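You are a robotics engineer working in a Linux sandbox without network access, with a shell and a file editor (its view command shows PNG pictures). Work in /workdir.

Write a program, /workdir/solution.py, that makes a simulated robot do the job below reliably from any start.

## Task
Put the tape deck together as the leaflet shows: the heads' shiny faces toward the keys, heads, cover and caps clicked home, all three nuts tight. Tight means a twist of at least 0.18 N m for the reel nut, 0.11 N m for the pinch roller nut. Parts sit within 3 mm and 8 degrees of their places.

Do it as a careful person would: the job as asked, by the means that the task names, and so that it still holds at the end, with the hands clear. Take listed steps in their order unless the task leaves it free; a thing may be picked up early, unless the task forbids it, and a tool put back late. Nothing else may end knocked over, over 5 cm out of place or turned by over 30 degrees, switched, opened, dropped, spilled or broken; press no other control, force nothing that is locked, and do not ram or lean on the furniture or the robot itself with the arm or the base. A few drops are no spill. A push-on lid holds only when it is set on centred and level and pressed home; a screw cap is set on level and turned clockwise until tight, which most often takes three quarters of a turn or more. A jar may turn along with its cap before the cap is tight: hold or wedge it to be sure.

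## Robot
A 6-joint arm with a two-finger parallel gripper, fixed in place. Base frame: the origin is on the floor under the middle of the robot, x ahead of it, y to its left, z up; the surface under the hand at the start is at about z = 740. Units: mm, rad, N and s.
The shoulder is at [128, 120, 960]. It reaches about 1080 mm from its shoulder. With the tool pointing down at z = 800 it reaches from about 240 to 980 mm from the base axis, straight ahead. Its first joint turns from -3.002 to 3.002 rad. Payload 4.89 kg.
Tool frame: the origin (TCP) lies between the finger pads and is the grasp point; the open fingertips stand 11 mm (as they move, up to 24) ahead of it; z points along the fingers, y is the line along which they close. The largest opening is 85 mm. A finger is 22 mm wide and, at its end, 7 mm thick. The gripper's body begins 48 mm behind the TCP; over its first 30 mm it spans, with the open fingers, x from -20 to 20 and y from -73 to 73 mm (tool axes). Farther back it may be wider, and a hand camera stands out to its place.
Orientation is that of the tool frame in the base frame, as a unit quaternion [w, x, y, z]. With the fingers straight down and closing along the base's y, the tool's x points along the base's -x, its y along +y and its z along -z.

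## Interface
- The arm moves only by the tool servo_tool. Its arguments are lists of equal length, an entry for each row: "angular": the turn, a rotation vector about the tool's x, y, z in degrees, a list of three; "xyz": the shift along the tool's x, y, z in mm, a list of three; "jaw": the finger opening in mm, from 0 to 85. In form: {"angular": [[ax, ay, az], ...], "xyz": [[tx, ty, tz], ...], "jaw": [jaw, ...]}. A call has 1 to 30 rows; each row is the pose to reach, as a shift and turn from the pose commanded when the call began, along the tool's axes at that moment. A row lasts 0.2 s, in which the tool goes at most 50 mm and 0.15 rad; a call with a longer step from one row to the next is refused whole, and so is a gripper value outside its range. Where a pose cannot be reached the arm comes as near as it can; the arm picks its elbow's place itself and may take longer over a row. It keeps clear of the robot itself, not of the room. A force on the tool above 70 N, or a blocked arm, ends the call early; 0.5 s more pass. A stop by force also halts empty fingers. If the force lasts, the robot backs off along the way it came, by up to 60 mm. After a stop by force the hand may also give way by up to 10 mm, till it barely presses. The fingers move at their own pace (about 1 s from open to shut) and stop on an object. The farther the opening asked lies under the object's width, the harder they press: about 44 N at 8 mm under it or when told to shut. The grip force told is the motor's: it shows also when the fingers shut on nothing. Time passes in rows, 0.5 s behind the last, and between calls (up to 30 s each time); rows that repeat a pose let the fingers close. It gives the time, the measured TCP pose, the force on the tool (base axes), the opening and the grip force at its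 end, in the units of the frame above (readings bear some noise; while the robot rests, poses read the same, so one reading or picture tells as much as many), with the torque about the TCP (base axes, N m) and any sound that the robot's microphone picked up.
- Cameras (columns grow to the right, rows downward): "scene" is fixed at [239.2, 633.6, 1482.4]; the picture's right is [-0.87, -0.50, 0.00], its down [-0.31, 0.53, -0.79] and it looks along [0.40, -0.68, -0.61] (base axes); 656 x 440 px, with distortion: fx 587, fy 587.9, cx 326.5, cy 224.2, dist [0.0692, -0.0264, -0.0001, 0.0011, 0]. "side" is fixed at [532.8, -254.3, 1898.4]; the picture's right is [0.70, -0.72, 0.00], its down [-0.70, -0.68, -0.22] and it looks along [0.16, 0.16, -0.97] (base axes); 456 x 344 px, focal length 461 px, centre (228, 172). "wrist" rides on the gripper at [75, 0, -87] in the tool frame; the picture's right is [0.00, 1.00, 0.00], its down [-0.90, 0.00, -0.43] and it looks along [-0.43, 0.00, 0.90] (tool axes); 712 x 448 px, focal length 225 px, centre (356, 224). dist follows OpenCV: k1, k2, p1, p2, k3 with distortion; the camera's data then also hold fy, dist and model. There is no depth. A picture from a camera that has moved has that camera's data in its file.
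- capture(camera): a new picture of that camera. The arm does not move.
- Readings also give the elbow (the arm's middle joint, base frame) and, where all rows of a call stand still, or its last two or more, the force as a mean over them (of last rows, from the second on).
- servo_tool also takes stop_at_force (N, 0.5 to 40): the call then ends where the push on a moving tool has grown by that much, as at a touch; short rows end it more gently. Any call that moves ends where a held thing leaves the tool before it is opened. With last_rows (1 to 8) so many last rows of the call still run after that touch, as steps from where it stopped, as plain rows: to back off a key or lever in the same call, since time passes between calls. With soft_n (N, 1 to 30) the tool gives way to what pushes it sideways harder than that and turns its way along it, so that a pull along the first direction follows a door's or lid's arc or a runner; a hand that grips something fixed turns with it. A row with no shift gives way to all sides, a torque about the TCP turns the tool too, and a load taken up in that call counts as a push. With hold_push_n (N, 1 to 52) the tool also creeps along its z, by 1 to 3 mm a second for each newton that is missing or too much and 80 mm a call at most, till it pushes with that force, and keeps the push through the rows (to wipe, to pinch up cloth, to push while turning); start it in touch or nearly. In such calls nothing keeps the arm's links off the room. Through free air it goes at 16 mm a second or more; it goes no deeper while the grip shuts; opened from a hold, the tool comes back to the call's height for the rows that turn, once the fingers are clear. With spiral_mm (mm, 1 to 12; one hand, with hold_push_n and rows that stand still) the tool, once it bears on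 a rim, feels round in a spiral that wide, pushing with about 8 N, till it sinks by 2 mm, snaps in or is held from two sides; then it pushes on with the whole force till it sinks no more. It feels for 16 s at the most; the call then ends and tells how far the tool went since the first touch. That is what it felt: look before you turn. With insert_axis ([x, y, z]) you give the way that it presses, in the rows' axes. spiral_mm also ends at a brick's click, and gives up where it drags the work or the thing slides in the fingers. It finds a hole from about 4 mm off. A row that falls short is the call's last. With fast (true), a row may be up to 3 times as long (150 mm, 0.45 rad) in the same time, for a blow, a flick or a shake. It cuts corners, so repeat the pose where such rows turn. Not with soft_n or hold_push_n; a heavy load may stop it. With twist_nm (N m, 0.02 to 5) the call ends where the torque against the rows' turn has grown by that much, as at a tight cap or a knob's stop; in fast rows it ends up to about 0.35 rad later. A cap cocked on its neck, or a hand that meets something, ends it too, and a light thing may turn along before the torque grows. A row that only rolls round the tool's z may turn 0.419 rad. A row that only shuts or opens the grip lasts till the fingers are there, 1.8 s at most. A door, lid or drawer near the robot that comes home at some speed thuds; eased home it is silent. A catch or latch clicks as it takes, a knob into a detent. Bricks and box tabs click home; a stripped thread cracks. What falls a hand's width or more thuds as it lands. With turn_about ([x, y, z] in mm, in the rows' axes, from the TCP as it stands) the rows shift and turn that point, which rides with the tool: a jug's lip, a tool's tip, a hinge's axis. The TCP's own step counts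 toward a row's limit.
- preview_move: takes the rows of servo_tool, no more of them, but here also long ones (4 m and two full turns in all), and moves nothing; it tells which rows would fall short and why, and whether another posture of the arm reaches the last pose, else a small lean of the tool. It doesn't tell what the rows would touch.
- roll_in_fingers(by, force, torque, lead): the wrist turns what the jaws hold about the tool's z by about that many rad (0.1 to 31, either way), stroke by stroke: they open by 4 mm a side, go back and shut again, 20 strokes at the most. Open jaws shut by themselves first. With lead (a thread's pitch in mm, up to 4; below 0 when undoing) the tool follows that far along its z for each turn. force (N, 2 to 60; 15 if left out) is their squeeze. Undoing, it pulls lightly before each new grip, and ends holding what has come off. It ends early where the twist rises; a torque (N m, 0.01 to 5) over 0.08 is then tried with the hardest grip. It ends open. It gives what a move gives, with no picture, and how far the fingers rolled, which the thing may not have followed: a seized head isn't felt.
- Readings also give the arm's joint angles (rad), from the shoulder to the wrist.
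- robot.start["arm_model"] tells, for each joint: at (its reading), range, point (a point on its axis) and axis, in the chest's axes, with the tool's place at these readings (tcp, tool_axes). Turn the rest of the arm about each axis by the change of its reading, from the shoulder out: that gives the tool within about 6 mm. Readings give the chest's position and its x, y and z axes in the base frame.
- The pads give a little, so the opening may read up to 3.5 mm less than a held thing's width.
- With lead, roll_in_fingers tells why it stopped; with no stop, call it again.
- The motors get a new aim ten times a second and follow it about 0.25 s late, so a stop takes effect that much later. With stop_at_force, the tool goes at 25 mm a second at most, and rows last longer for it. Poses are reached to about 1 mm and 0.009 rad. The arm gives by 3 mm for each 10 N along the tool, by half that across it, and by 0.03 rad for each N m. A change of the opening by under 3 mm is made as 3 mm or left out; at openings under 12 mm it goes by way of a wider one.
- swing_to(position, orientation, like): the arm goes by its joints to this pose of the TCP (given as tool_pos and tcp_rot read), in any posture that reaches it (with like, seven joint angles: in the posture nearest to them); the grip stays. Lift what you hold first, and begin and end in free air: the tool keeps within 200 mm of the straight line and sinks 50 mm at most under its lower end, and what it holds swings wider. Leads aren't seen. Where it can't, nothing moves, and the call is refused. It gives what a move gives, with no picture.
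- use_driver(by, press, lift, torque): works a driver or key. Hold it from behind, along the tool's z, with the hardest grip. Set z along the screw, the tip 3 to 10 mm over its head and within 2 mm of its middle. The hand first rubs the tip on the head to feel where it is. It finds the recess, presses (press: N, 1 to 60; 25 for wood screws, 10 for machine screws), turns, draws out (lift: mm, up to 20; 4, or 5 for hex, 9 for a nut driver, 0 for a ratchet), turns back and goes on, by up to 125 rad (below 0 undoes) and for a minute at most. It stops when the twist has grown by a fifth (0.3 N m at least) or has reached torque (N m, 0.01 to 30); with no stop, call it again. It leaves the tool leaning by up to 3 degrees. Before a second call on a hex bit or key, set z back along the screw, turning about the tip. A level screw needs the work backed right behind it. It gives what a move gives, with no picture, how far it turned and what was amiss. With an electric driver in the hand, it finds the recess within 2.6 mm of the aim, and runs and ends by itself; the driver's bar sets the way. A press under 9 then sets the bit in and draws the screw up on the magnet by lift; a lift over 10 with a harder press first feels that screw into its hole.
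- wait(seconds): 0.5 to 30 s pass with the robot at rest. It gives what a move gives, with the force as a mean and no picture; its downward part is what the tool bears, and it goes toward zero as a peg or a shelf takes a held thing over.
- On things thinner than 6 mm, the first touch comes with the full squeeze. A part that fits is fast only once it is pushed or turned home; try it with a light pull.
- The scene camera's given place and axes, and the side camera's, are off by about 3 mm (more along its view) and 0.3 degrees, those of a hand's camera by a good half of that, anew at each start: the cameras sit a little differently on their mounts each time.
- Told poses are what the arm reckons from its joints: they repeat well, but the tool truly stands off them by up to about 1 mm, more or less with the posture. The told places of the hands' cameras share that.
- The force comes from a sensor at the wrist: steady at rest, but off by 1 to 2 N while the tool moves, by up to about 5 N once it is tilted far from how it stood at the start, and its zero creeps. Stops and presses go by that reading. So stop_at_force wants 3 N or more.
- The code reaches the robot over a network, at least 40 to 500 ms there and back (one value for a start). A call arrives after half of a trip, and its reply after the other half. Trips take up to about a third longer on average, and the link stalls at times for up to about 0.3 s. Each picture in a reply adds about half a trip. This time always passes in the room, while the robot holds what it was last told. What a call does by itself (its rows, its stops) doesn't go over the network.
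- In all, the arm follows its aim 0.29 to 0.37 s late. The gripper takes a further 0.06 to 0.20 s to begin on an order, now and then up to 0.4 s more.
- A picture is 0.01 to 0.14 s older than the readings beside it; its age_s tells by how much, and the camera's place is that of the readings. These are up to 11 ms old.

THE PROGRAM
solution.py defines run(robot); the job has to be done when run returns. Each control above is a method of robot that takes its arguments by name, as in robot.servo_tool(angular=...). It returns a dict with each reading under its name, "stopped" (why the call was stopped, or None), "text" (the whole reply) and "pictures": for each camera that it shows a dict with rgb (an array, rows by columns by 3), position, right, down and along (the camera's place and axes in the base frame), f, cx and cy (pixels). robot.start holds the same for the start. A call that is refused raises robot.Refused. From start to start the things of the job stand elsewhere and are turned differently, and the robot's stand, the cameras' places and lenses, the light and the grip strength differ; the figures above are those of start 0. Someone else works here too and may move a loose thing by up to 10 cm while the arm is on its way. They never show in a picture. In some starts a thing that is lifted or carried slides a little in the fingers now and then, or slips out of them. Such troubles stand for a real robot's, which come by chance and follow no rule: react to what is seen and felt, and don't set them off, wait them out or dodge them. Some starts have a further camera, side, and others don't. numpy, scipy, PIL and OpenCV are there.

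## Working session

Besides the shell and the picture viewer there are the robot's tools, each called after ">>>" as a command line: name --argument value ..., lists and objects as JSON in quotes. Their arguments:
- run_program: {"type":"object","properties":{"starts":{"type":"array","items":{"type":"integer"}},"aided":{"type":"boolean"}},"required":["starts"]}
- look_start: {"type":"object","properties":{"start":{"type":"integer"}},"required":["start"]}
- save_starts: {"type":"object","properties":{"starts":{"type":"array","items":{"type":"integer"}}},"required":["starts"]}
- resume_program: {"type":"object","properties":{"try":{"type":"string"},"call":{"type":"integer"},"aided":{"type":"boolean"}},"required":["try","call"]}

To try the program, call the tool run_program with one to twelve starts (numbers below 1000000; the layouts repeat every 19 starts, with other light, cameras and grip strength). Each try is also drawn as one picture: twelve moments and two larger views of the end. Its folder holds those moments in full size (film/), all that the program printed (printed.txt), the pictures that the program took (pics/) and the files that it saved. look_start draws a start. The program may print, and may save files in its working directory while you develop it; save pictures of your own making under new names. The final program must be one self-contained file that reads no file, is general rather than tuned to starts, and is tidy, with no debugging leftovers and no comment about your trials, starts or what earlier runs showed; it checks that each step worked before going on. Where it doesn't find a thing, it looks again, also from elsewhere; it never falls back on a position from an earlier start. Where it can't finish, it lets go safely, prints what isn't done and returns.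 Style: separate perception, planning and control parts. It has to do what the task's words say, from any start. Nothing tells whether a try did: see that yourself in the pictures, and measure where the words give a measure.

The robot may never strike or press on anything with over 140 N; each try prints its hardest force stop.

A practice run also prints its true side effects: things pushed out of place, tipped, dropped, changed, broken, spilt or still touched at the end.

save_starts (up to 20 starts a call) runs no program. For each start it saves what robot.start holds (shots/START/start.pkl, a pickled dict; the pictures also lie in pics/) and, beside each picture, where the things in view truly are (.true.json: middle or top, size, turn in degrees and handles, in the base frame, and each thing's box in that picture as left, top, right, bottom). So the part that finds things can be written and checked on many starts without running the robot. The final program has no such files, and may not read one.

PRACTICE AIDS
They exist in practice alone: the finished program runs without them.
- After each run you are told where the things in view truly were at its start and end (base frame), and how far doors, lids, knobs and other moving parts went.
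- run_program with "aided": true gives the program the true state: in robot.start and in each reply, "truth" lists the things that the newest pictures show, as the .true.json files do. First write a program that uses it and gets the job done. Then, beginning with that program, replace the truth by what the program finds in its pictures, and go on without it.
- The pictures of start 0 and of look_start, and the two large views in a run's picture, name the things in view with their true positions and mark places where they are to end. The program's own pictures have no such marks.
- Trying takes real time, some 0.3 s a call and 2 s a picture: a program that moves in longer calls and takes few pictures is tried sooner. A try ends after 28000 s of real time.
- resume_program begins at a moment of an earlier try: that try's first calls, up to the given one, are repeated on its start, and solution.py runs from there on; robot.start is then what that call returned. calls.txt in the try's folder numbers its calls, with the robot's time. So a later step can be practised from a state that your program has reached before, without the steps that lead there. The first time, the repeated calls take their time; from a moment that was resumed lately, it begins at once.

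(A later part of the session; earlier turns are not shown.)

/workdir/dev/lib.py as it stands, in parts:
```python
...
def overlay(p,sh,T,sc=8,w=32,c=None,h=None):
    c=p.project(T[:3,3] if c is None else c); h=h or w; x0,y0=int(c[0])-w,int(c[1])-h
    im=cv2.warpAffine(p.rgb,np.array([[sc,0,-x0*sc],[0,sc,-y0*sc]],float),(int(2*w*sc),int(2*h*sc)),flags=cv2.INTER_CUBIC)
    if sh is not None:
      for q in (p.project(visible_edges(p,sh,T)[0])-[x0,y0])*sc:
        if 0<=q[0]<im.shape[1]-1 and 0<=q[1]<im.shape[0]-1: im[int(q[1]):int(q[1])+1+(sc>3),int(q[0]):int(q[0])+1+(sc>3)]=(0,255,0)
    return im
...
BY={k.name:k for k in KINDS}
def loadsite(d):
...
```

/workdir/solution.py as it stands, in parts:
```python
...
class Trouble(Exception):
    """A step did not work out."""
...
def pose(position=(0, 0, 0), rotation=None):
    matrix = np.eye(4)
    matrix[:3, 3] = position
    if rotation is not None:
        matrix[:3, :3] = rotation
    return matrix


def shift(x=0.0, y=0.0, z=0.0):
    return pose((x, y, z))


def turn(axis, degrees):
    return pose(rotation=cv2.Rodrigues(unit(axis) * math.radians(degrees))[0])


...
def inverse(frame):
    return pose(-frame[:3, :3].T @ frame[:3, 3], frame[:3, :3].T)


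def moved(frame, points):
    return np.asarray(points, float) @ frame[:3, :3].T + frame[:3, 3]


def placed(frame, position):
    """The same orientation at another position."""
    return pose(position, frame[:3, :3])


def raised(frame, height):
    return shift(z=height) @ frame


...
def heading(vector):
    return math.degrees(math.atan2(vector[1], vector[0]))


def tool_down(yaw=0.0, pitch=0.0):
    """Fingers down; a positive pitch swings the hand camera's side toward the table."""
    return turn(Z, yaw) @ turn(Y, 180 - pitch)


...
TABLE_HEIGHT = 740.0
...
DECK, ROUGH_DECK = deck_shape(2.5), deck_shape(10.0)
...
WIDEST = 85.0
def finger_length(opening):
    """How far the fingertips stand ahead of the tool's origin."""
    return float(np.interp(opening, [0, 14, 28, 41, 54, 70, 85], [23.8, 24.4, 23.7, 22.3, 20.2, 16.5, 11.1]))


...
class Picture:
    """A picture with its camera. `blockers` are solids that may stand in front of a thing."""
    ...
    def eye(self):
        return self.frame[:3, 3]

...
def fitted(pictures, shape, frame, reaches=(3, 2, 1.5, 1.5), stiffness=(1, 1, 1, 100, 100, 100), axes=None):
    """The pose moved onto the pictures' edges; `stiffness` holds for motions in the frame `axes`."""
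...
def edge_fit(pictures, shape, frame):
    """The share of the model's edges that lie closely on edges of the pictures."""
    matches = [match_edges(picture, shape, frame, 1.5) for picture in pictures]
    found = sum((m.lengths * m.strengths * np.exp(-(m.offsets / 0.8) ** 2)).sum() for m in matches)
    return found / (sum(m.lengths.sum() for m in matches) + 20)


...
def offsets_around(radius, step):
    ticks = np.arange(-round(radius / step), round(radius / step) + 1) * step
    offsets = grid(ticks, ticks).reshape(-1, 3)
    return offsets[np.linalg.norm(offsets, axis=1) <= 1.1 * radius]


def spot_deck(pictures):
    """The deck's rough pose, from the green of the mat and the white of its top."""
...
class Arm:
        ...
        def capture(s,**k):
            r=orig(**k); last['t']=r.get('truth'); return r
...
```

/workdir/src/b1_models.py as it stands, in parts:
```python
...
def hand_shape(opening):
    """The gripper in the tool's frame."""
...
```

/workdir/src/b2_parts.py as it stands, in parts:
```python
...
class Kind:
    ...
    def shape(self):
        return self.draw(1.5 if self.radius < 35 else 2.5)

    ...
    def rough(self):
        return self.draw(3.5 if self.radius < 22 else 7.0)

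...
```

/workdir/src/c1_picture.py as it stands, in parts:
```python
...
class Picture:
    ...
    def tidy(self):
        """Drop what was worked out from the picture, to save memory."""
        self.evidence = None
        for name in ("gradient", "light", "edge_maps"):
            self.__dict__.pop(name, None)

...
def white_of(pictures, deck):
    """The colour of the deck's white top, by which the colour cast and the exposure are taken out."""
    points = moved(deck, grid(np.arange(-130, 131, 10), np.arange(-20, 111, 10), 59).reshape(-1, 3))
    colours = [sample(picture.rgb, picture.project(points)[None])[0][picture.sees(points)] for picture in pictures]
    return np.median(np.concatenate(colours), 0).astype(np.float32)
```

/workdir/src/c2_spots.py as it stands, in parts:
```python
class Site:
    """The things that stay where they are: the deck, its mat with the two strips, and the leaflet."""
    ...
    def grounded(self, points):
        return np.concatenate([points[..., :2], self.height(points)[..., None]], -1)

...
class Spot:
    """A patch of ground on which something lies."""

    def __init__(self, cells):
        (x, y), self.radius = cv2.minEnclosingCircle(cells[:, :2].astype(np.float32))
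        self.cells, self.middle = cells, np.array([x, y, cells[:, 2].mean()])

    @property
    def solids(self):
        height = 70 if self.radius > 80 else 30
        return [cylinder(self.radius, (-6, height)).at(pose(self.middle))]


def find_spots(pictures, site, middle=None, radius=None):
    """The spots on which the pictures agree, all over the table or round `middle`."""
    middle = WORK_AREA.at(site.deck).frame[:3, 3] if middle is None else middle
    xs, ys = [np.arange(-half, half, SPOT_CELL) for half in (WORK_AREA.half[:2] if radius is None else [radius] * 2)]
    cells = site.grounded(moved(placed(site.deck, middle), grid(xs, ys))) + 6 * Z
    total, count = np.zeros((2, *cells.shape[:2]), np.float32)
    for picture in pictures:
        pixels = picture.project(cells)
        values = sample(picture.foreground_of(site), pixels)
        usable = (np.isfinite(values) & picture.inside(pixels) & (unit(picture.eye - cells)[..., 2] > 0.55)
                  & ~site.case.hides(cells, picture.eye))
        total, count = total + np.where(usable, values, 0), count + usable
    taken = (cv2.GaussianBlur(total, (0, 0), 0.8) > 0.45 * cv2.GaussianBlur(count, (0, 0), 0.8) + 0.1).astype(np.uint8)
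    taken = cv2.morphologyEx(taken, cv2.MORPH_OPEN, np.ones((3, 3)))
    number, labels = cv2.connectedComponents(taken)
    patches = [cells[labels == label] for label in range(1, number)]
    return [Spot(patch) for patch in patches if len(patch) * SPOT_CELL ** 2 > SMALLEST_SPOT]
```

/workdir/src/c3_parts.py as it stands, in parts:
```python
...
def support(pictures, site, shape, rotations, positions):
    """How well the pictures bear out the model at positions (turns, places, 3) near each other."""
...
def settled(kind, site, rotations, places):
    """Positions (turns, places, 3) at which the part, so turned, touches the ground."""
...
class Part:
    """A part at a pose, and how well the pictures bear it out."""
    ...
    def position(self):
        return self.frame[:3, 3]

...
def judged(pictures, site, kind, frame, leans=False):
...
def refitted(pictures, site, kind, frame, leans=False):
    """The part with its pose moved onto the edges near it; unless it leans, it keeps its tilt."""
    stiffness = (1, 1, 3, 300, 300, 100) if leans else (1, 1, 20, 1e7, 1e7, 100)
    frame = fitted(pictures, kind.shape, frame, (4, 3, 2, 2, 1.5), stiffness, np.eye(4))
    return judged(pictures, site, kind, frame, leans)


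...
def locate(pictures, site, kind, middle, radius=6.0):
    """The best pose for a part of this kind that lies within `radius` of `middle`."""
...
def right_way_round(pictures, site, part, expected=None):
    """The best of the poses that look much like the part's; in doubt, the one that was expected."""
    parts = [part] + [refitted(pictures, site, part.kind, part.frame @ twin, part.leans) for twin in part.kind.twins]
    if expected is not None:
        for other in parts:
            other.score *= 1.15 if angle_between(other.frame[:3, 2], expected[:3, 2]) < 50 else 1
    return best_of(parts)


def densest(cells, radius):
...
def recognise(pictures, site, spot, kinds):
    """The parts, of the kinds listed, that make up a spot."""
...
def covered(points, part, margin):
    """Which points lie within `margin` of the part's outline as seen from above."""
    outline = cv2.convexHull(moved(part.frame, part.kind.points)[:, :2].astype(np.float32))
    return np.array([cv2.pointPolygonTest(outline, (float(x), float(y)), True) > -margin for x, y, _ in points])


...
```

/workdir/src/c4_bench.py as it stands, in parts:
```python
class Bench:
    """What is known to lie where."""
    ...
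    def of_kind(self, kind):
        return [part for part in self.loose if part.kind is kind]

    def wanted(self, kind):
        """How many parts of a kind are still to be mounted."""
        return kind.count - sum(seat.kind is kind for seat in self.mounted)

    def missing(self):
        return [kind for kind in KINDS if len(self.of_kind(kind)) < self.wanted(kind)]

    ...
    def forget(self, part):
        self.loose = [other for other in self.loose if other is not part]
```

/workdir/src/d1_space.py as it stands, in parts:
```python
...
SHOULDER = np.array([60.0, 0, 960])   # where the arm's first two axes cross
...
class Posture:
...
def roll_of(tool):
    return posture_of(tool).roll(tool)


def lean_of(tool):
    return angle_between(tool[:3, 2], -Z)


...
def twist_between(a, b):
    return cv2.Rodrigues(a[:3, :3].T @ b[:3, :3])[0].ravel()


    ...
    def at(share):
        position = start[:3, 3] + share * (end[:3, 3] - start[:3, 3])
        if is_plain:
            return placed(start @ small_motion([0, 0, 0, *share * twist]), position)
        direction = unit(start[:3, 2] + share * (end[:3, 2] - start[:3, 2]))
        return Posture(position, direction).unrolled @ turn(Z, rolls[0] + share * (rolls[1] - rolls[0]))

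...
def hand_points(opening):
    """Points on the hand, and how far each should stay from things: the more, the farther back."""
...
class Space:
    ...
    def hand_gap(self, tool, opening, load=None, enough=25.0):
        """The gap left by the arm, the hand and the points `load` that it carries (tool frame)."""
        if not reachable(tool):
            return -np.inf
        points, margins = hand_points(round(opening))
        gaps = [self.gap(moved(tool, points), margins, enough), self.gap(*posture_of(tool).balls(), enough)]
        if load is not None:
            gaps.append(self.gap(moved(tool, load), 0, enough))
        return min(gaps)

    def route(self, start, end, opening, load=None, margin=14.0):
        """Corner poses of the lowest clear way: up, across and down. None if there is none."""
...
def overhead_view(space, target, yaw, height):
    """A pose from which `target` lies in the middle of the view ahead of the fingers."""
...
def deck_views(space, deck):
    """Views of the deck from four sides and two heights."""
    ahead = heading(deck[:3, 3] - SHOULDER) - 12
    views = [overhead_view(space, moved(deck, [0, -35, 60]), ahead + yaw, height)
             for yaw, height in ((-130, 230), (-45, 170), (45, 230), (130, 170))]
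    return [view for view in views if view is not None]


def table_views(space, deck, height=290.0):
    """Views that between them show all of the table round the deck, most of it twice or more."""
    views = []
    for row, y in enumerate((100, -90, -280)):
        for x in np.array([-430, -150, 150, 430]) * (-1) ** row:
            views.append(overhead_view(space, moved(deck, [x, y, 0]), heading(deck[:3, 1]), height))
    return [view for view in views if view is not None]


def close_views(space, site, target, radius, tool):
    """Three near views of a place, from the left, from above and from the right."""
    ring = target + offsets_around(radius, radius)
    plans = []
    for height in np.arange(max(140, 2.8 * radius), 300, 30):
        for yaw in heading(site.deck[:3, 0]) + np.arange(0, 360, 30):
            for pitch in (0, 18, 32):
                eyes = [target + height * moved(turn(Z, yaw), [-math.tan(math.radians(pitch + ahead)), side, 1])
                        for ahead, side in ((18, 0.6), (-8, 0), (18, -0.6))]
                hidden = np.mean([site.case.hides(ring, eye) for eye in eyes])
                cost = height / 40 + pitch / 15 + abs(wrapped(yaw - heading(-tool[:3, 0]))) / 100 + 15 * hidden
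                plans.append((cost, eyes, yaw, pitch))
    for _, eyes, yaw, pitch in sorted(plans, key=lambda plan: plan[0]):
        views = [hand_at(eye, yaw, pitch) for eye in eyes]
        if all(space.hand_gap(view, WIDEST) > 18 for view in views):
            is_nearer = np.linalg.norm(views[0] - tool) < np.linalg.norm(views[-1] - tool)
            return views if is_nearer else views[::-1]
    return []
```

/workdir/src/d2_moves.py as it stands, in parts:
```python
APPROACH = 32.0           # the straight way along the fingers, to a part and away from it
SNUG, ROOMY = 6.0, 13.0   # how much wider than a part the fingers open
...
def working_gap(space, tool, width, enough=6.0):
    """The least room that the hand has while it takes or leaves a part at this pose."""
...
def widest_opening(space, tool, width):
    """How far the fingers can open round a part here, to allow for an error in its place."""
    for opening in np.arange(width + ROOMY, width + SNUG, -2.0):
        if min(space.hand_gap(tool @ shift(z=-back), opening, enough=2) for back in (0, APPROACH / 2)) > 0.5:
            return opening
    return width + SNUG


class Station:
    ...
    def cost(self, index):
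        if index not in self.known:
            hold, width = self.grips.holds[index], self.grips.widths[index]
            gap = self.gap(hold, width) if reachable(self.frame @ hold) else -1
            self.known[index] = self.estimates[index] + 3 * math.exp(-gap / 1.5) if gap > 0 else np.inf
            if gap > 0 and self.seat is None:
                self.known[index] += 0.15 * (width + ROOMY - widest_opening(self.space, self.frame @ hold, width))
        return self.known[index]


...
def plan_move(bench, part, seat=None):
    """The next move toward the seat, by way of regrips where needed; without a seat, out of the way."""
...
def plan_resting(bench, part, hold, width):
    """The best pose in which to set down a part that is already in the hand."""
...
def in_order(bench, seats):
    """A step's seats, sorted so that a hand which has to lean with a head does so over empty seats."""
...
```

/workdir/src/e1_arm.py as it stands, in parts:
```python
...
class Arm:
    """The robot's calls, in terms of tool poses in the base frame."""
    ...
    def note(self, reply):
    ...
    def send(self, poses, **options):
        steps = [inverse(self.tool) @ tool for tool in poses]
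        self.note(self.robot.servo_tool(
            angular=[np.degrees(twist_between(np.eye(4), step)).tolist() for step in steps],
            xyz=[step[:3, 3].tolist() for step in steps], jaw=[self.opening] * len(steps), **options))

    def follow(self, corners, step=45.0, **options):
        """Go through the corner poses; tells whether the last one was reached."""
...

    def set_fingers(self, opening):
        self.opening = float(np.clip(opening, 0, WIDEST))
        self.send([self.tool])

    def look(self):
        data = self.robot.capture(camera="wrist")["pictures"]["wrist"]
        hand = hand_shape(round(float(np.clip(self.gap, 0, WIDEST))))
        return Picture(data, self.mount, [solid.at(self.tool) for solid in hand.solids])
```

```bash
cd /workdir && python - <<'E'
p='src/c3_parts.py'; s=open(p).read()
s=s.replace("else (1, 1, 20, 1e7, 1e7, 100)","else (1, 1, 1e5, 1e7, 1e7, 100)").replace("unless it leans, it keeps its tilt.","unless it leans, it keeps its tilt and height.")
s=s.replace('''    parts = [part] + [refitted(pictures, site, part.kind, part.frame @ twin, part.leans) for twin in part.kind.twins]
''','''    parts = [part]
    for twin in part.kind.twins:
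        frame = part.frame @ twin
        if not part.leans:
            frame = placed(frame, settled(part.kind, site, frame[None, :3, :3], frame[None, :3, 3])[0, 0])
        parts.append(refitted(pictures, site, part.kind, frame, part.leans))
''')
s+='''

def in_fingers(picture, site, kind, tool, expected):
    """The held part as the picture shows it. It can have slid along the pads and turned between them."""
    across, middle = tool[:3, 1], expected[:3, 3]
    angles, slides = np.arange(-30, 31, 6.0), offsets_around(9, 1.5)[:, [0, 2, 1]]
    rotations = np.array([(turn(across, angle) @ expected)[:3, :3] for angle in angles])
    positions = np.tile(middle + slides @ tool[:3, :3].T, (len(angles), 1, 1))
    scores = support([picture], site, kind.rough, rotations, positions)
    parts = []
    for frame in [expected] + [pose(positions[i, scores[i].argmax()], rotations[i]) for i in np.argsort(-scores.max(1))[:4]]:
        frame = fitted([picture], kind.shape, frame, (3, 2, 2, 1.5), (2, 50, 5, 1e6, 500, 1e6), tool)
        parts.append(judged([picture], site, kind, frame))
    return max(parts, key=lambda part: part.edges + 0.2 * part.colour + (0.05 if part is parts[0] else 0))


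def on_seat(pictures, site, seat):
    """The seat's part, at whatever height on its post or in its holes the pictures show it."""
    parts = []
    for rise in np.arange(0, seat.travel + 2, 2.0):
        frame = fitted(pictures, seat.kind.shape, raised(site.deck @ seat.frame, rise), (2.5, 2, 1.5),
                       (60, 60, 1, 1e7, 1e7, 1e4), np.eye(4))
        parts.append(judged(pictures, site, seat.kind, frame))
    return max(parts, key=lambda part: part.edges + 0.2 * part.colour)
'''
open(p,'w').write(s)
p='src/d2_moves.py'; s=open(p).read()
s=s.replace("3 * math.exp(-gap / 1.5)","4 * math.exp(-gap / 1.6)")
open(p,'w').write(s)
p='src/e1_arm.py'; s=open(p).read()
s=s.replace('''    def look(self):''','''    def push(self, force, **options):
        """Bear straight down with a force, whichever way the hand leans."""
        self.send([self.tool] * 8, hold_push_n=force, insert_axis=(-self.tool[2, :3]).tolist(), **options)

    def roll(self, radians, torque, lead):
        """Turn what the fingers hold; tells whether the torque was reached. The fingers end open."""
        self.note(self.robot.roll_in_fingers(by=radians, force=20, torque=torque, lead=lead))
        self.opening = float(np.clip(self.gap, 0, WIDEST))
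        return "torque asked" in (self.stopped or "")

    def look(self):''')
open(p,'w').write(s)
E
cat > src/e2_scout.py <<'E'


class Scout:
    """Moves the hand camera about and keeps the bench up to date."""

    def __init__(self, arm):
        self.arm = arm
        self.bench = Bench(Site(spot_deck([Picture(arm.robot.start["pictures"]["scene"])])))

    @property
    def site(self):
        return self.bench.site

    def look(self, at=None):
        """A picture in which all known parts but `at` count as being in the way."""
        picture = self.arm.look()
        picture.blockers += [self.site.case] + [solid for part in self.bench.parts(at) for solid in part.solids]
        return picture

    def shoot(self, views, at=None):
        pictures = []
        for view in views:
            if self.arm.travel(self.bench.space(), view, WIDEST):
                pictures.append(self.look(at))
        return pictures

    def close_ups(self, middle, radius, at=None):
        return self.shoot(close_views(self.bench.space(), self.site, middle, radius, self.arm.tool), at)

    def set_up(self):
        """Find the deck, learn how the hand camera sits, and find the parts."""
        pictures = self.find_deck()
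        overview = self.shoot(table_views(self.bench.space(), self.site.deck))
        self.calibrate(pictures + overview)
        self.examine(find_spots(overview, self.site))

    def find_deck(self):
        for _ in range(3):
            pictures = self.shoot(deck_views(self.bench.space(), self.site.deck))
            if len(pictures) > 2 and self.calibrate(pictures) > 0.5:
                return pictures
            cameras = [self.arm.robot.capture(camera=name)["pictures"][name] for name in self.arm.robot.start["pictures"]]
            self.bench.site = Site(spot_deck(pictures + [Picture(data) for data in cameras]))
        raise Trouble("the deck was not found")

    def calibrate(self, pictures):
        """Set the site and the camera's mount from the pictures; tells how well the deck fits them."""
        deck, self.arm.mount = calibrate(pictures, self.site.deck)
        fit = edge_fit(pictures, DECK, deck)
        self.bench.site = Site(deck, white_of(pictures[:4], deck))
        for picture in pictures:
            picture.blockers[-1] = self.site.case
            picture.tidy()
        return fit

    def examine(self, spots, until=None):
        """Look closely at the spots, the nearest first. Those that hold no part stay as clutter."""
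        bench = self.bench
        bench.clutter = [old for old in bench.clutter if not any(old.meets(spot) for spot in spots)] + spots
        waiting = [spot for spot in spots if spot.radius < 110]
        while waiting and not (until and until()):
            spot = min(waiting, key=lambda spot: np.linalg.norm(spot.middle - self.arm.tool[:3, 3]))
            waiting.remove(spot)
            if any(covered(spot.cells, part, 8).mean() > 0.8 for part in bench.parts()):
                bench.clutter.remove(spot)
                continue
            pictures = self.close_ups(spot.middle, spot.radius)
            kinds = [kind for kind in KINDS for _ in range(bench.wanted(kind))]
            parts = recognise(pictures, self.site, spot, kinds) if len(pictures) > 1 else []
            for part in parts:
                bench.add(part)
            if parts:
                bench.clutter.remove(spot)
        if not bench.missing():
            bench.clutter = [spot for spot in bench.clutter if spot.radius > 80]

    def search(self, kind, near=None):
        """Look for a part: round `near`, then all over the table, then again from another side."""
        bench, known = self.bench, len(self.bench.of_kind(kind))

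        def is_found():
            return len(bench.of_kind(kind)) > known or kind not in bench.missing()

        if near is not None:
            middle = self.site.grounded(near[None])[0]
            self.examine(find_spots(self.shoot(views_round(bench.space(), middle)), self.site, middle, 170), is_found)
        for height, yaw in ((290, 0), (220, 50)):
            if not is_found():
                overview = self.shoot(table_views(bench.space(), self.site.deck, height, yaw))
                self.examine(find_spots(overview, self.site), is_found)
        if not is_found():
            raise Trouble(f"the {kind.name} was not found")

    def look_again(self, part):
        """Find out anew how a part lies that was set down or disturbed."""
        pictures = self.close_ups(part.position, part.kind.radius, part)
        self.bench.forget(part)
        seen = locate(pictures, self.site, part.kind, part.position) if len(pictures) > 1 else None
        if seen is not None and seen.is_sure:
            self.bench.add(right_way_round(pictures, self.site, seen, part.frame))
        else:
            self.search(part.kind, part.position)

    def is_still_there(self, part):
        seen = refitted([self.look(part)], self.site, part.kind, part.frame)
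        return seen.is_sure and np.linalg.norm(seen.position - part.position) < 2.5

    def held(self, part, hold):
        """The tool's pose in the frame of the part that it carries, after a look at the fingers."""
        tool = self.arm.tool
        seen = in_fingers(self.look(part), self.site, part.kind, tool, tool @ inverse(hold))
        return inverse(seen.frame) @ tool if seen.is_sure and differs(seen.frame, tool @ inverse(hold)) else hold

    def seated(self, seat):
        """The part that sits on the seat, or None; if it isn't plainly home, it is viewed from more sides."""
        frame = self.site.deck @ seat.frame
        seen = on_seat([self.look(self.bench.mounted.get(seat))], self.site, seat)
        if not (seen.is_sure and abs(seen.position[2] - frame[2, 3]) < 1.2):
            seen = on_seat(self.close_ups(frame[:3, 3], seat.kind.radius, self.bench.mounted.get(seat)), self.site, seat)
        return seen if seen.is_sure else None


def differs(a, b):
    return np.linalg.norm(a[:3, 3] - b[:3, 3]) > 1.5 or np.degrees(np.linalg.norm(twist_between(a, b))) > 5
E
cat > src/e3_fitter.py <<'E'


class Mishap(Exception):
    """The part is not where it was meant to be; `near` is where to look for it."""

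    def __init__(self, what, near=None):
        super().__init__(what)
        self.near = near


CLICK_FORCE = 36.0
THREAD_PITCH = 1.0


class Fitter:
    """Takes parts, sets them down and makes them fast."""

    def __init__(self, arm, scout):
        self.arm, self.scout, self.bench = arm, scout, scout.bench
        self.part = None   # the part in the fingers
        self.hold, self.width = None, 0.0

    def check_grip(self):
        if not self.width - 4 < self.arm.gap < self.width + 2.5:
            kind, near = self.part.kind, moved(self.arm.tool, inverse(self.hold)[:3, 3])
            self.part = None
            raise Mishap(f"the {kind.name} left the fingers", near)

    def take(self, part, move):
        arm, tool = self.arm, move.start.frame @ move.hold
        ready = tool @ shift(z=-APPROACH)
        if not arm.travel(self.bench.space(), ready, widest_opening(move.start.space, tool, move.width)):
            raise Mishap(f"the way to the {part.kind.name} was blocked")
        if not self.scout.is_still_there(part):
            raise Mishap(f"the {part.kind.name} has moved")
        arm.follow([tool], step=5, stop_at_force=8)
        if np.linalg.norm(arm.tool[:3, 3] - tool[:3, 3]) < 2.5:
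            opening = arm.opening
            arm.set_fingers(0)
            if move.width - 4 < arm.gap < move.width + 2.5:
                slide = (inverse(tool) @ arm.tool)[:3, 3] * [1, 0, 1]
                self.part, self.hold, self.width = part, move.hold @ pose(slide), move.width
                self.bench.forget(part)
                arm.follow([raised(arm.tool, 25)], step=12)
                self.check_grip()
                return
            arm.set_fingers(max(opening, arm.gap + SNUG))
        arm.follow([ready], step=12)
        raise Mishap(f"the fingers did not get hold of the {part.kind.name}")

    def carry(self, frame):
        """Bring the held part to a pose."""
        load = moved(inverse(self.hold), self.part.kind.points)
        arrived = self.arm.travel(self.bench.space(), frame @ self.hold, load=load)
        self.check_grip()
        if not arrived:
            raise Mishap(f"the {self.part.kind.name} could not be carried there")

    def hover(self, frame, height):
        """Stop above a pose, and make up for any slide of the part in the fingers."""
        self.carry(raised(frame, height))
        before, self.hold = self.hold, self.scout.held(self.part, self.hold)
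        if self.hold is not before:
            if working_gap(self.bench.space(), raised(frame @ self.hold, 2), self.width) < -1:
                raise Mishap(f"the {self.part.kind.name} slid too far in the fingers")
            self.arm.follow([raised(frame @ self.hold, height)], step=10)
            self.check_grip()

    def height_over(self, frame):
        return (self.arm.tool @ inverse(self.hold))[2, 3] - frame[2, 3]

    def lower(self, frame, force=4):
        """Go down till the part touches or is a little below the pose; tells how far above it is left."""
        self.arm.follow([raised(frame @ self.hold, -1.5)], step=1.8, stop_at_force=force)
        self.check_grip()
        return self.height_over(frame)

    def let_go(self):
        self.arm.set_fingers(self.width + SNUG)
        self.part = None
        self.arm.follow([self.arm.tool @ shift(z=-APPROACH)], step=12)

    def set_down(self, frame):
        """Lay the held part on free ground, and see how it has come to lie."""
        part = Part(self.part.kind, frame)
        self.hover(frame, 22)
        if self.lower(frame) > 6:
            self.arm.follow([raised(self.arm.tool, 25)], step=12)
            self.bench.clutter.append(Spot(frame[:3, 3] + offsets_around(part.kind.radius + 15, 4)))
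            raise Mishap(f"something lies where the {part.kind.name} was to be set down")
        self.let_go()
        self.bench.loose.append(part)
        self.scout.look_again(part)

    def put_aside(self):
        """Get rid of the held part at any free place."""
        frame = plan_resting(self.bench, self.part, self.hold, self.width)
        if frame is None:
            raise Trouble(f"there is no place to set the {self.part.kind.name} down")
        self.set_down(frame)

    def insert(self, seat, frame):
        """Bring the held part onto its post or into its holes, feeling for them if it meets their rim."""
        for spiral in (2.5, 4):
            self.hover(frame, seat.travel + 9)
            height = self.lower(frame)
            if height > (2.5 if seat.clicks else 1):
                self.arm.push(9, spiral_mm=spiral)
                self.check_grip()
                height = self.height_over(frame)
            if height < seat.travel - 2.5:
                return
            self.arm.follow([raised(self.arm.tool, 12)], step=6)
        raise Mishap(f"the {seat.name} would not go on")

    def fit(self, seat, frame):
        """Put the held part on its seat and make it fast; tells whether it clicked or came tight."""
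        self.insert(seat, frame)
        self.arm.sounds.clear()
        self.bench.mounted[seat] = Part(seat.kind, frame)
        if seat.twist:
            return self.tighten(seat)
        if seat.clicks:
            self.arm.push(CLICK_FORCE if lean_of(self.arm.tool) < 25 else 15)
        self.let_go()
        return not seat.clicks or self.heard_click()

    def heard_click(self):
        return any(word in sound for sound in self.arm.sounds for word in ("snap", "click"))

    def press(self, seat):
        """Press a part home from above with shut fingers."""
        arm, space = self.arm, self.bench.space()
        top = moved(self.bench.site.deck @ seat.frame, [0, 0, seat.kind.rough.corners[:, 2].max() + finger_length(0)])
        tools = [placed(tool_down(heading(self.bench.site.deck[:3, 0]) + yaw), top) for yaw in (90, -90, 0, 180)]
        tool = min(filter(reachable, tools), key=lambda tool: abs(roll_of(tool)) // 150)
        if arm.travel(space, raised(tool, seat.travel + 10), 0):
            arm.follow([raised(tool, -2)], step=1.8, stop_at_force=5)
            arm.push(CLICK_FORCE)
            arm.follow([raised(arm.tool, 30)], step=12)
            arm.set_fingers(50)

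    def tighten(self, seat):
        """Run the nut down its thread; tells whether the twist rose to what is wanted."""
        is_tight = False
        for _ in range(8):
            is_tight = self.arm.roll(30, seat.twist, THREAD_PITCH)
            if self.arm.stopped:
                break
        self.part = None
        self.arm.follow([raised(self.arm.tool, APPROACH)], step=12)
        return is_tight
E
cat > src/f_job.py <<'E'


# =====================================================================================
# The job
# =====================================================================================

MOST_MOVES = 10   # for one part, regrips and fresh attempts included


class Job:
    def __init__(self, robot):
        self.arm = Arm(robot)
        self.scout = Scout(self.arm)
        self.bench = self.scout.bench
        self.fitter = Fitter(self.arm, self.scout)
        self.done = []

    def assemble(self):
        self.scout.set_up()
        for step in STEPS:
            for seat in in_order(self.bench, step):
                self.mount(seat)
                self.done.append(seat)
                print(f"Mounted: {seat.name}")

    def mount(self, seat):
        for _ in range(MOST_MOVES):
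            part, move = self.next_move(seat)
            try:
                self.fitter.take(part, move)
                if move.end.seat is None:
                    self.fitter.set_down(move.end.frame)
                elif self.is_home(seat, self.fitter.fit(seat, move.end.frame)):
                    return
            except Mishap as mishap:
                self.recover(part, mishap)
        raise Trouble(f"the {seat.name} could not be mounted")

    def next_move(self, seat):
        """A part for the seat and its next move; if none can be taken, a neighbour to clear away."""
        bench, target = self.bench, moved(self.bench.site.deck, seat.frame[:3, 3])
        if not bench.of_kind(seat.kind):
            self.scout.search(seat.kind)
        parts = sorted(bench.of_kind(seat.kind), key=lambda part: np.linalg.norm(part.position - target))
        for part in parts:
            move = plan_move(bench, part, seat)
            if move is not None:
                return part, move
        for other in sorted(bench.loose, key=lambda other: np.linalg.norm(other.position - parts[0].position))[1:4]:
            move = plan_move(bench, other)
            if move is not None:
                return other, move
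        raise Trouble(f"the {seat.kind.name} cannot be taken where it lies")

    def is_home(self, seat, is_fast):
        """Check a part that was just fitted, pressing it again if it has not clicked."""
        frame = self.bench.site.deck @ seat.frame
        seen = self.scout.seated(seat)
        if seen is not None and seat.clicks and (not is_fast or seen.position[2] - frame[2, 3] > 1.2):
            self.fitter.press(seat)
            is_fast, seen = True, self.scout.seated(seat)
        if seen is not None and is_fast and seen.position[2] - frame[2, 3] < 2:
            return True
        del self.bench.mounted[seat]
        if seen is None:
            raise Mishap(f"the {seat.name} is not on its seat", frame[:3, 3])
        print(f"The {seat.name} is not home yet")
        self.bench.loose.append(seen)
        return False

    def recover(self, part, mishap):
        """Empty the hand and find out where the part is now."""
        for _ in range(3):
            print(f"Again: {mishap}")
            if self.fitter.part is None:
                break
            try:
                return self.fitter.put_aside()
            except Mishap as next_mishap:
                mishap = next_mishap
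        if self.fitter.part is not None:
            raise Trouble(f"the {part.kind.name} could not be set down")
        if mishap.near is None:
            self.scout.look_again(part)
        else:
            self.scout.search(part.kind, mishap.near)

    def stand_clear(self):
        """Lay down whatever is still held, and lift the hand away."""
        arm = self.arm
        if self.fitter.part is not None:
            arm.follow([raised(arm.tool, TABLE_HEIGHT - arm.tool[2, 3])], step=5, stop_at_force=4)
            self.fitter.let_go()
        arm.follow([raised(arm.tool, max(0, TABLE_HEIGHT + 260 - arm.tool[2, 3]))])


def run(robot):
    job = Job(robot)
    try:
        job.assemble()
    except (Trouble, robot.Refused) as trouble:
        print(f"Stopped: {trouble}")
    job.stand_clear()
    left = [seat.name for step in STEPS for seat in step if seat not in job.done]
    print("Not done: " + ", ".join(left) if left else "The tape deck is together.")
E
python - <<'E'
p='/workdir/src/e1_arm.py'; s=open(p).read()
s=s.replace('''    def set_fingers(''','''    def travel(self, space, tool, opening=None, load=None):
        """Go to a pose by a clear way, with the fingers at a new opening if one is given."""
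        if opening is not None and abs(opening - self.opening) > 1:
            openings, start = np.linspace(self.gap, opening, 4), self.tool
            while min(space.hand_gap(start, width) for width in openings) < 5 and start[2, 3] < self.tool[2, 3] + 100:
                start = raised(start, 10)
            if start is not self.tool:
                self.follow([start])
            self.set_fingers(opening)
        corners = space.route(self.tool, tool, self.gap, load)
        return corners is not None and self.follow(corners)

    def set_fingers(''')
open(p,'w').write(s)
p='/workdir/src/c2_spots.py'; s=open(p).read()
s=s.replace('''    @property
    def solids(self):
        height = 70''','''    def meets(self, other):
        return np.linalg.norm(self.middle[:2] - other.middle[:2]) < other.radius

    @property
    def solids(self):
        height = 70''')
open(p,'w').write(s)
p='/workdir/src/d1_space.py'; s=open(p).read()
s=s.replace("def table_views(space, deck, height=290.0):","def table_views(space, deck, height=290.0, yaw=0.0):").replace("heading(deck[:3, 1]), height))","heading(deck[:3, 1]) + yaw, height))")
s=s.replace('''def close_views(''','''def views_round(space, middle):
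    """Views that show the ground round a place from four sides."""
    ahead = heading(middle - SHOULDER)
    views = [overhead_view(space, middle + moved(turn(Z, ahead + angle), [80, 0, 0]), ahead + yaw, 240)
             for angle, yaw in ((45, 30), (135, 30), (225, -30), (315, -30))]
    return [view for view in views if view is not None]


def close_views(''')
s=s.replace("hand_points(round(opening))\n        gaps","hand_points(round(min(max(opening, 0), WIDEST)))\n        gaps")
open(p,'w').write(s)
E
cat > dev/dbg.py <<'E'


# ---- dev instrumentation
import pickle, time, resource
np.set_printoptions(suppress=True, precision=1, linewidth=200)
_LOG=open('log.txt','w'); _PICS=[]; _N=[0]
def _log(*a):
    print(_N[0], *a, file=_LOG, flush=True)
def _wrap(cls,name,fn):
    orig=getattr(cls,name) if isinstance(cls,type) else cls[name]
    def w(*a,**k):
        r=orig(*a,**k); fn(r,*a,**k); return r
    if isinstance(cls,type): setattr(cls,name,w)
    else: cls[name]=w
def _pp(p): return 'None' if p is None else f'{p.kind.name} {p.position} up{np.round(p.frame[2,:3]*10)} s{p.score:.0f} e{p.edges:.2f} c{p.colour:.2f}{" leans" if p.leans else ""}'
_J=[None]
def _note(r,arm,rep):
    if rep.get('heard') or rep.get('stopped'): _log('  t',rep['time_s'],arm.tool[:3,3],'F',arm.force,'gap',arm.gap,rep.get('heard') or '',(rep.get('stopped') or '')[:90],rep.get('the tool went since the first touch',''),rep.get('fingers rolled',''))
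_wrap(Arm,'note',_note)
_wrap(Arm,'roll',lambda r,arm,*a:_log('  roll',r,arm.tool[:3,3],arm.reply.get('fingers rolled'),arm.reply.get('strokes'),arm.reply['time_s']))
_wrap(Arm,'push',lambda r,arm,f,**k:_log('  push',f,k,'h',round(_J[0].fitter.height_over(_J[0]._end),1) if _J[0].fitter.part else arm.tool[:3,3]))
_wrap(Bench,'add',lambda r,b,p:_log('add',_pp(p),p in b.loose))
def _plan(r,b,p,seat=None):
    if r: _J[0]._end=r.end.frame
    _log('PLAN',_pp(p),'->',None if r is None else f'{r.end.seat.name if r.end.seat else r.end.frame[:3,3]} up{r.end.frame[2,:3].round()} lean {lean_of(r.start.frame@r.hold):.0f}>{lean_of(r.end.frame@r.hold):.0f} tip{moved(r.hold,[0,0,finger_length(r.width)])} cost {r.cost:.1f} cpu {time.process_time():.0f}')
    pickle.dump((b.site.deck,b.site.white,_J[0].arm.mount,[(q.kind.name,q.frame,q.score,q.edges,q.colour,q.leans) for q in b.loose],[s.name for s in b.mounted],[c.cells for c in b.clutter]),open(f'state{_N[0]}.pkl','wb'))
_wrap(globals(),'plan_move',_plan)
def _inf(r,pic,site,kind,tool,exp):
    d=inverse(tool)[:3,:3]@(r.position-exp[:3,3]); a=np.degrees(inverse(tool)[:3,:3]@exp[:3,:3]@twist_between(exp,r.frame))
    _log('  inhand',d,a,f'e{r.edges:.2f} c{r.colour:.2f}','pic',len(_PICS),_tr(kind,r))
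_wrap(globals(),'in_fingers',_inf)
def _tr(kind,r):
    t=[t for t in (_PICS[-1][2] or []) if t.get('name')==kind.name and 'centre' in t]
    if not t: return ''
    c=moved(r.frame,[0,0,-4 if 'head' in kind.name else 0]); t=min(t,key=lambda t:np.linalg.norm(c-t['centre']))
    return f'err{c-t["centre"]} tilt{t["tilt"]}'
_wrap(globals(),'on_seat',lambda r,pics,site,seat:_log('  on_seat',len(pics),(inverse(site.deck@seat.frame)@r.frame)[:3,3],f'e{r.edges:.2f} c{r.colour:.2f}','pic',len(_PICS),_tr(seat.kind,r)))
_wrap(Scout,'is_still_there',lambda r,s,p:_log('  there',r,_LAST[0] and _pp(_LAST[0]),'pic',len(_PICS),_tr(p.kind,p)))
_LAST=[None]
_wrap(globals(),'refitted',lambda r,*a,**k:_LAST.__setitem__(0,r))
_wrap(Fitter,'lower',lambda r,*a,**k:_log('  lower',round(r,1)))
_wrap(Fitter,'take',lambda r,f,*a:_log('  took gap',f.arm.gap))
_wrap(Scout,'calibrate',lambda r,s,p:_log('calib',round(r,2),s.site.deck[:3,3],s.arm.mount[:3,3],len(p)))
_wrap(Scout,'examine',lambda r,s,sp,*a:_log('examined',len(sp),'missing',[k.name for k in s.bench.missing()],'clutter',[(c.middle.round().tolist(),round(c.radius)) for c in s.bench.clutter]))
_wrap(Arm,'travel',lambda r,a,sp,tool,*x,**k:r or _log('  travel failed',a.tool[:3,3],tool[:3,3],a.stopped))
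_print=print
def print(*a,**k):
    if 'file' in k: return _print(*a,**k)
    _log('##',*a)
    if not str(a[0]).startswith('Mounted'): _print(*a)
_run=run; _init=Job.__init__
def _i(self,robot): _J[0]=self; _init(self,robot); _HOOK(self)
Job.__init__=_i
def _HOOK(job): pass
def run(robot):
    class R:
        def __getattr__(s,n):
            v=getattr(robot,n)
            if n not in ('capture','servo_tool','roll_in_fingers','wait'): return v
            def f(**k):
                r=v(**k); _N[0]+=1
                if n=='capture' and _J[0] and hasattr(_J[0],'arm'): _PICS.append((_J[0].arm.tool,_J[0].arm.gap,r.get('truth'),_N[0]))
                return r
            return f
    try: _run(R())
    finally:
        pickle.dump(_PICS,open('pics.pkl','wb'))
        _log('cpu',time.process_time(),'MB',resource.getrusage(resource.RUSAGE_SELF).ru_maxrss//1024,'sim',_J[0].arm.reply['time_s'])
E
cat > build.sh <<'E'
cd /workdir; cat src/*.py "$@" > solution.py; python -m pyflakes solution.py 2>/dev/null; python -c "import ast;ast.parse(open('/workdir/solution.py').read())"; wc -l solution.py
E
sh build.sh dev/dbg.py
```

```text
2129 solution.py
```

>>> run_program --starts '[0]' --aided true

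```text
start 0: the program ran to its end; ended at 317 s after 180 calls; force stops 0; side effects: none; picture: runs/013_start0/film.png
truly, at the start (base frame, mm): reel platter middle [817.0, 152.0, 754.0], turned -90.0 degrees; supply reel middle [913.0, 252.0, 755.0], turned -90.0 degrees; guide roller middle [565.0, -15.0, 747.0], turned -17.0 degrees; reel platter middle [535.0, -144.0, 745.0], turned 98.0 degrees; take-up reel middle [913.0, -392.0, 755.0], turned -90.0 degrees; guide roller middle [646.0, -452.0, 756.0], turned -128.0 degrees; capstan sleeve middle [650.0, 256.0, 759.0], turned -61.0 degrees; pinch roller middle [598.0, -109.0, 746.0], turned 12.0 degrees; reel nut middle [803.0, 275.0, 757.0], turned -90.0 degrees; roller cap middle [719.0, 124.0, 755.0], turned -111.0 degrees; reel nut middle [594.0, -369.0, 748.0], turned -121.0 degrees; roller cap middle [551.0, -231.0, 746.0], turned 138.0 degrees; erase head middle [631.0, 107.0, 751.0], turned 180.0 degrees; record head middle [596.0, 175.0, 748.0], turned -101.0 degrees; playback head middle [585.0, 137.0, 748.0], turned 56.0 degrees; head cover middle [685.0, -360.0, 767.0], turned -90.0 degrees
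truly, at the end (base frame, mm): reel platter middle [817.0, 152.0, 754.0], turned -90.0 degrees; supply reel middle [913.0, 252.0, 755.0], turned -90.0 degrees; guide roller middle [565.0, -15.0, 747.0], turned -17.0 degrees; reel platter middle [535.0, -144.0, 745.0], turned 98.0 degrees; take-up reel middle [913.0, -392.0, 755.0], turned -90.0 degrees; guide roller middle [646.0, -452.0, 756.0], turned -128.0 degrees; capstan sleeve middle [650.0, 256.0, 759.0], turned -61.0 degrees; pinch roller middle [598.0, -109.0, 746.0], turned 12.0 degrees; reel nut middle [803.0, 275.0, 757.0], turned -90.0 degrees; roller cap middle [719.0, 124.0, 755.0], turned -111.0 degrees; reel nut middle [594.0, -369.0, 748.0], turned -121.0 degrees; roller cap middle [551.0, -231.0, 746.0], turned 138.0 degrees; erase head middle [732.0, -23.0, 822.0], turned -90.0 degrees; record head middle [770.0, -50.0, 820.0], turned -92.0 degrees; playback head middle [585.0, 137.0, 748.0], turned 56.0 degrees; head cover middle [685.0, -360.0, 767.0], turned -90.0 degrees
Again: the record head slid too far in the fingers
Stopped: there is no place to set the record head down
Not done: record head, playback head, head cover, capstan sleeve, pinch roller, pinch roller nut, left guide roller, right guide roller, left roller cap, right roller cap, left reel platter, right reel platter, supply reel, take-up reel, left reel nut, right reel nut
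```

```bash
cd /workdir; cut -c1-220 runs/013_start0/log.txt
```

```text
8 calib 0.76 [785.9 -70.6 749. ] [ 1.3  0.5 -0.4] 4
32 calib 0.74 [785.9 -70.7 749. ] [ 1.2  0.6 -0.2] 16
38 add guide roller [ 647.  -452.6  756.1] up[-0.  0. 10.] s142 e0.68 c0.55 True
44 add head cover [ 685.9 -360.7  771.8] up[ 0. -0. 10.] s547 e0.61 c0.15 True
44 add reel nut [ 595.2 -369.3  748.5] up[ 0.  0. 10.] s141 e0.70 c0.72 True
50 add pinch roller nut [ 741.  -268.6  755.8] up[-0.  0. 10.] s125 e0.67 c0.63 True
56 add take-up reel [ 913.9 -393.1  755.1] up[-0. -0. 10.] s1289 e0.69 c0.57 True
62 add roller cap [ 551.5 -231.4  746. ] up[-0. -0. 10.] s101 e0.55 c0.69 True
68 add reel platter [ 536.4 -144.7  745.1] up[ 0.  0. 10.] s376 e0.69 c0.59 True
74 add guide roller [565.7 -15.8 747.1] up[ 0.  0. 10.] s137 e0.62 c0.77 True
80 add pinch roller [ 599.3 -109.5  746.6] up[-0. -0. 10.] s146 e0.56 c0.34 True
87 add erase head [636.1 106.6 753.6] up[9. 0. 5.] s157 e0.65 c0.53 leans True
93 add capstan sleeve [651.2 255.7 759.1] up[ 0.  0. 10.] s71 e0.57 c0.42 True
99 add reel nut [804.  274.4 757.5] up[ 0.  0. 10.] s136 e0.43 c0.76 True
105 add supply reel [913.9 251.4 755.1] up[ 0. -0. 10.] s1658 e0.74 c0.81 True
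117 add reel platter [818.2 151.6 754.1] up[-0. -0. 10.] s369 e0.58 c0.70 True
123 add roller cap [720.  123.6 755. ] up[-0.  0. 10.] s98 e0.53 c0.69 True
129 add record head [594. 176. 748.] up[10.  0.  0.] s110 e0.45 c0.77 True
135 add playback head [588.7 133.9 748. ] up[10. -0.  0.] s150 e0.55 c0.71 True
135 examined 21 missing [] clutter [([797.0, -625.0, 746.0], 123)]
135 PLAN erase head [636.1 106.6 753.6] up[9. 0. 5.] s157 e0.65 c0.53 leans -> [456.1 169.7 748. ] up[1. 0. 0.] lean 17>10 tip[-3.   0.  -0.5] cost 13.0 cpu 74
138   there True erase head [636.2 106.5 753.6] up[9. 0. 5.] s144 e0.59 c0.50 pic 68 err[ 1.5 -0.6  0.8] tilt62
141   took gap 18.0
143   inhand [-1.1 -0.5  1.3] [ 0.   0.7 -0. ] e0.49 c-0.11 pic 69 err[ 2.3 -0.5 -1. ] tilt91
145   lower -1.3
154 add erase head [455.8 169.4 748. ] up[10.  0. -0.] s129 e0.46 c0.58 True
154 PLAN erase head [455.8 169.4 748. ] up[10.  0. -0.] s129 e0.46 c0.58 -> erase head up[ 0. -0.  1.] lean 50>40 tip[ 2.9  0.  -1.2] cost 10.3 cpu 77
157   there True erase head [455.7 169.3 748. ] up[10.  0. -0.] s135 e0.58 c0.67 pic 73 err[ 0.8 -0.7  0. ] tilt90
160   took gap 18.0
162   inhand [ 0.3 -0.3  0.2] [-0.   0.1  0. ] e0.51 c0.13 pic 74 err[ 0.3 -0.   0.5] tilt2
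163   t 280.1 [733.  -39.7 853.1] F [-0.4 -0.3  0.1] gap 18.0  stopped in row 7: the force on the tool changed by as much as was asked; the commanded pos  
163   lower 8.6
164   t 286.6 [731.5 -41.7 848.3] F [ 0.3 -0.6  7. ] gap 18.0  stopped in row 8: it sank and bears again, or is held from two sides; the commanded pose i [-1.7, -1.5, -3.4] 
164   push 9 {'spiral_mm': 2.5} h 4.1
165   t 289.0 [732.1 -41.8 843.9] F [-0.9  1.4 11.3] gap 18.0 snap   
165   push 15 {} h -0.1
168   on_seat 1 [ 0. -0. -0.] e0.59 c0.08 pic 75 err[0.9 0.3 1. ] tilt3
168 ## Mounted: erase head
168 PLAN record head [594. 176. 748.] up[10.  0.  0.] s110 e0.45 c0.77 -> record head up[ 0. -0.  1.] lean 50>40 tip[ 2.9  0.  -1.2] cost 10.3 cpu 78
171   there True record head [593.7 176.1 748. ] up[10.  0.  0.] s162 e0.66 c0.80 pic 76 err[ 1.6 -0.8  0. ] tilt90
174   took gap 18.0
176   inhand [ 0.6 -0.2 -5.8] [-0.  -6.3  0. ] e0.54 c-0.17 pic 77 err[ 0.4 -3.8  2.7] tilt1
176 ## Again: the record head slid too far in the fingers
176 ## Stopped: there is no place to set the record head down
177   t 313.1 [732.9 -68.6 850.1] F [ 0.9 -0.1 -0.5] gap 18.0  stopped in row 5: the force on the tool changed by as much as was asked; the commanded pos  
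180 ## Not done: record head, playback head, head cover, capstan sleeve, pinch roller, pinch roller nut, left guide roller, right guide roller, left roller cap, right roller cap, left reel platter, right reel platter, su
180 cpu 79.008740047 MB 450 sim 316.9
```

```bash
cd /workdir && cat >> dev/lib.py <<'E'
class Run:
    def __init__(s,d):
        s.d=glob.glob(f'/workdir/runs/{d}')[0]; s.log=pickle.load(open(s.d+'/pics.pkl','rb')) if os.path.exists(s.d+'/pics.pkl') else []
        s.fs=sorted(glob.glob(s.d+'/pics/*wrist.png')); s.fs=s.fs[len(s.fs)-len(s.log):]
        s.states=sorted(int(os.path.basename(f)[5:-4]) for f in glob.glob(s.d+'/state*.pkl'))
    def bench(s,call=10**9):
        n=max([k for k in s.states if k<=call] or s.states[:1]); deck,white,s.mount,loose,mounted,clutter=pickle.load(open(f'{s.d}/state{n}.pkl','rb'))
        b=Bench(Site(deck,white)); b.loose=[Part(BY[l[0]],*l[1:]) for l in loose]; b.clutter=[Spot(c) for c in clutter]
        for st in STEPS:
            for seat in st:
                if seat.name in mounted: b.mounted[seat]=Part(seat.kind,deck@seat.frame)
        return b
    def pic(s,n):
        tool,gap,tr,call=s.log[n-1]; b=s.bench(call)
        p=Picture(load(s.fs[n-1]),s.mount,[x.at(tool) for x in hand_shape(round(min(85,max(0,gap)))).solids]+[b.site.case]); p.tool,p.gap,p.truth,p.bench,p.call=tool,gap,tr,b,call
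        return p
SEAT={s.name:s for st in STEPS for s in st}
def show(rows): 
    w=max(sum(i.shape[1] for i in r) for r in rows)
    rows=[np.hstack(r) for r in rows]; cv2.imwrite('/tmp/a.png',np.vstack([np.pad(r,((0,0),(0,w-r.shape[1]),(0,0))) for r in rows])[...,::-1])
E
cat > dev/t15.py <<'E'
exec(open('/workdir/dev/lib.py').read())
r=Run('013_start0'); rows=[]
for n,name in ((74,'erase head'),(77,'record head')):
    p=r.pic(n); s=SEAT[name]; F=raised(p.bench.site.deck@s.frame,17)
    seen=in_fingers(p,p.bench.site,s.kind,p.tool,F)
    a=judged([p],p.bench.site,s.kind,F); print(a.edges,a.colour,seen.edges,seen.colour)
    rows.append([overlay(p,None,F,sc=4,w=55,h=45),overlay(p,s.kind.shape,F,sc=4,w=55,h=45),overlay(p,s.kind.shape,seen.frame,sc=4,w=55,h=45)])
show(rows)
E
python dev/t15.py
```

```text
0.21469733508108746 0.09371325581615474 0.3808113253101165 0.12696612506481592
0.10776931537054288 -0.1614855015402637 0.34304613567448844 -0.07744578408347536
```

View /tmp/a.png

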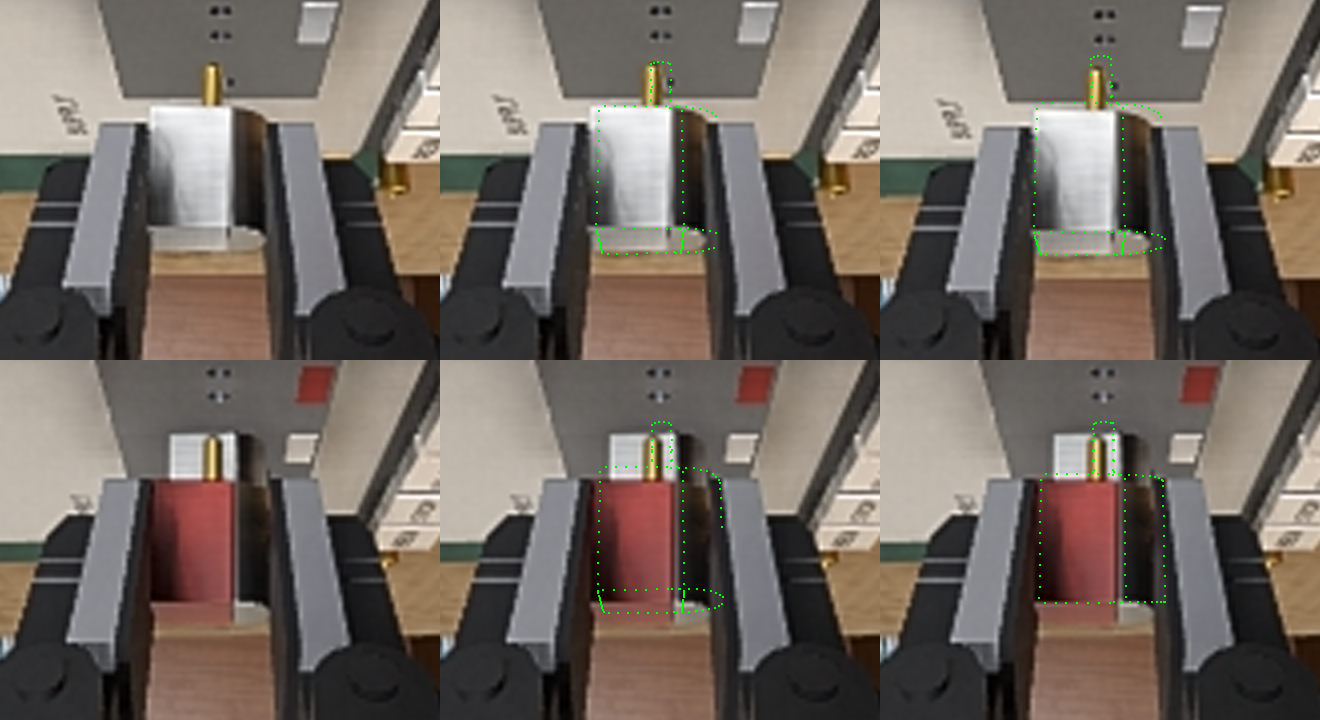

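```bash
cd /workdir && cat > dev/t16.py <<'E'
exec(open('/workdir/dev/lib.py').read())
rows=[]
for s in (0,7):
    site,ps=loadsite(f'011_start{s}')
    p=ps[5]; tool=p.log[1]; print(p.log[2],p.focal)
    p.rgb=np.clip(255*(np.median([q.rgb for q in ps[:16]],0)/255.)**0.7,0,255).astype(np.uint8); p.blockers=[]
    sh=hand_shape(85)
    rows.append([overlay(p,sh,tool,sc=8,w=38,h=32,c=moved(tool,[5,y,0])) for y in (-48,48)])
show(rows)
E
python dev/t16.py
```

```text
85.2 [225.3 225.3]
85.3 [225.3 225.3]
```

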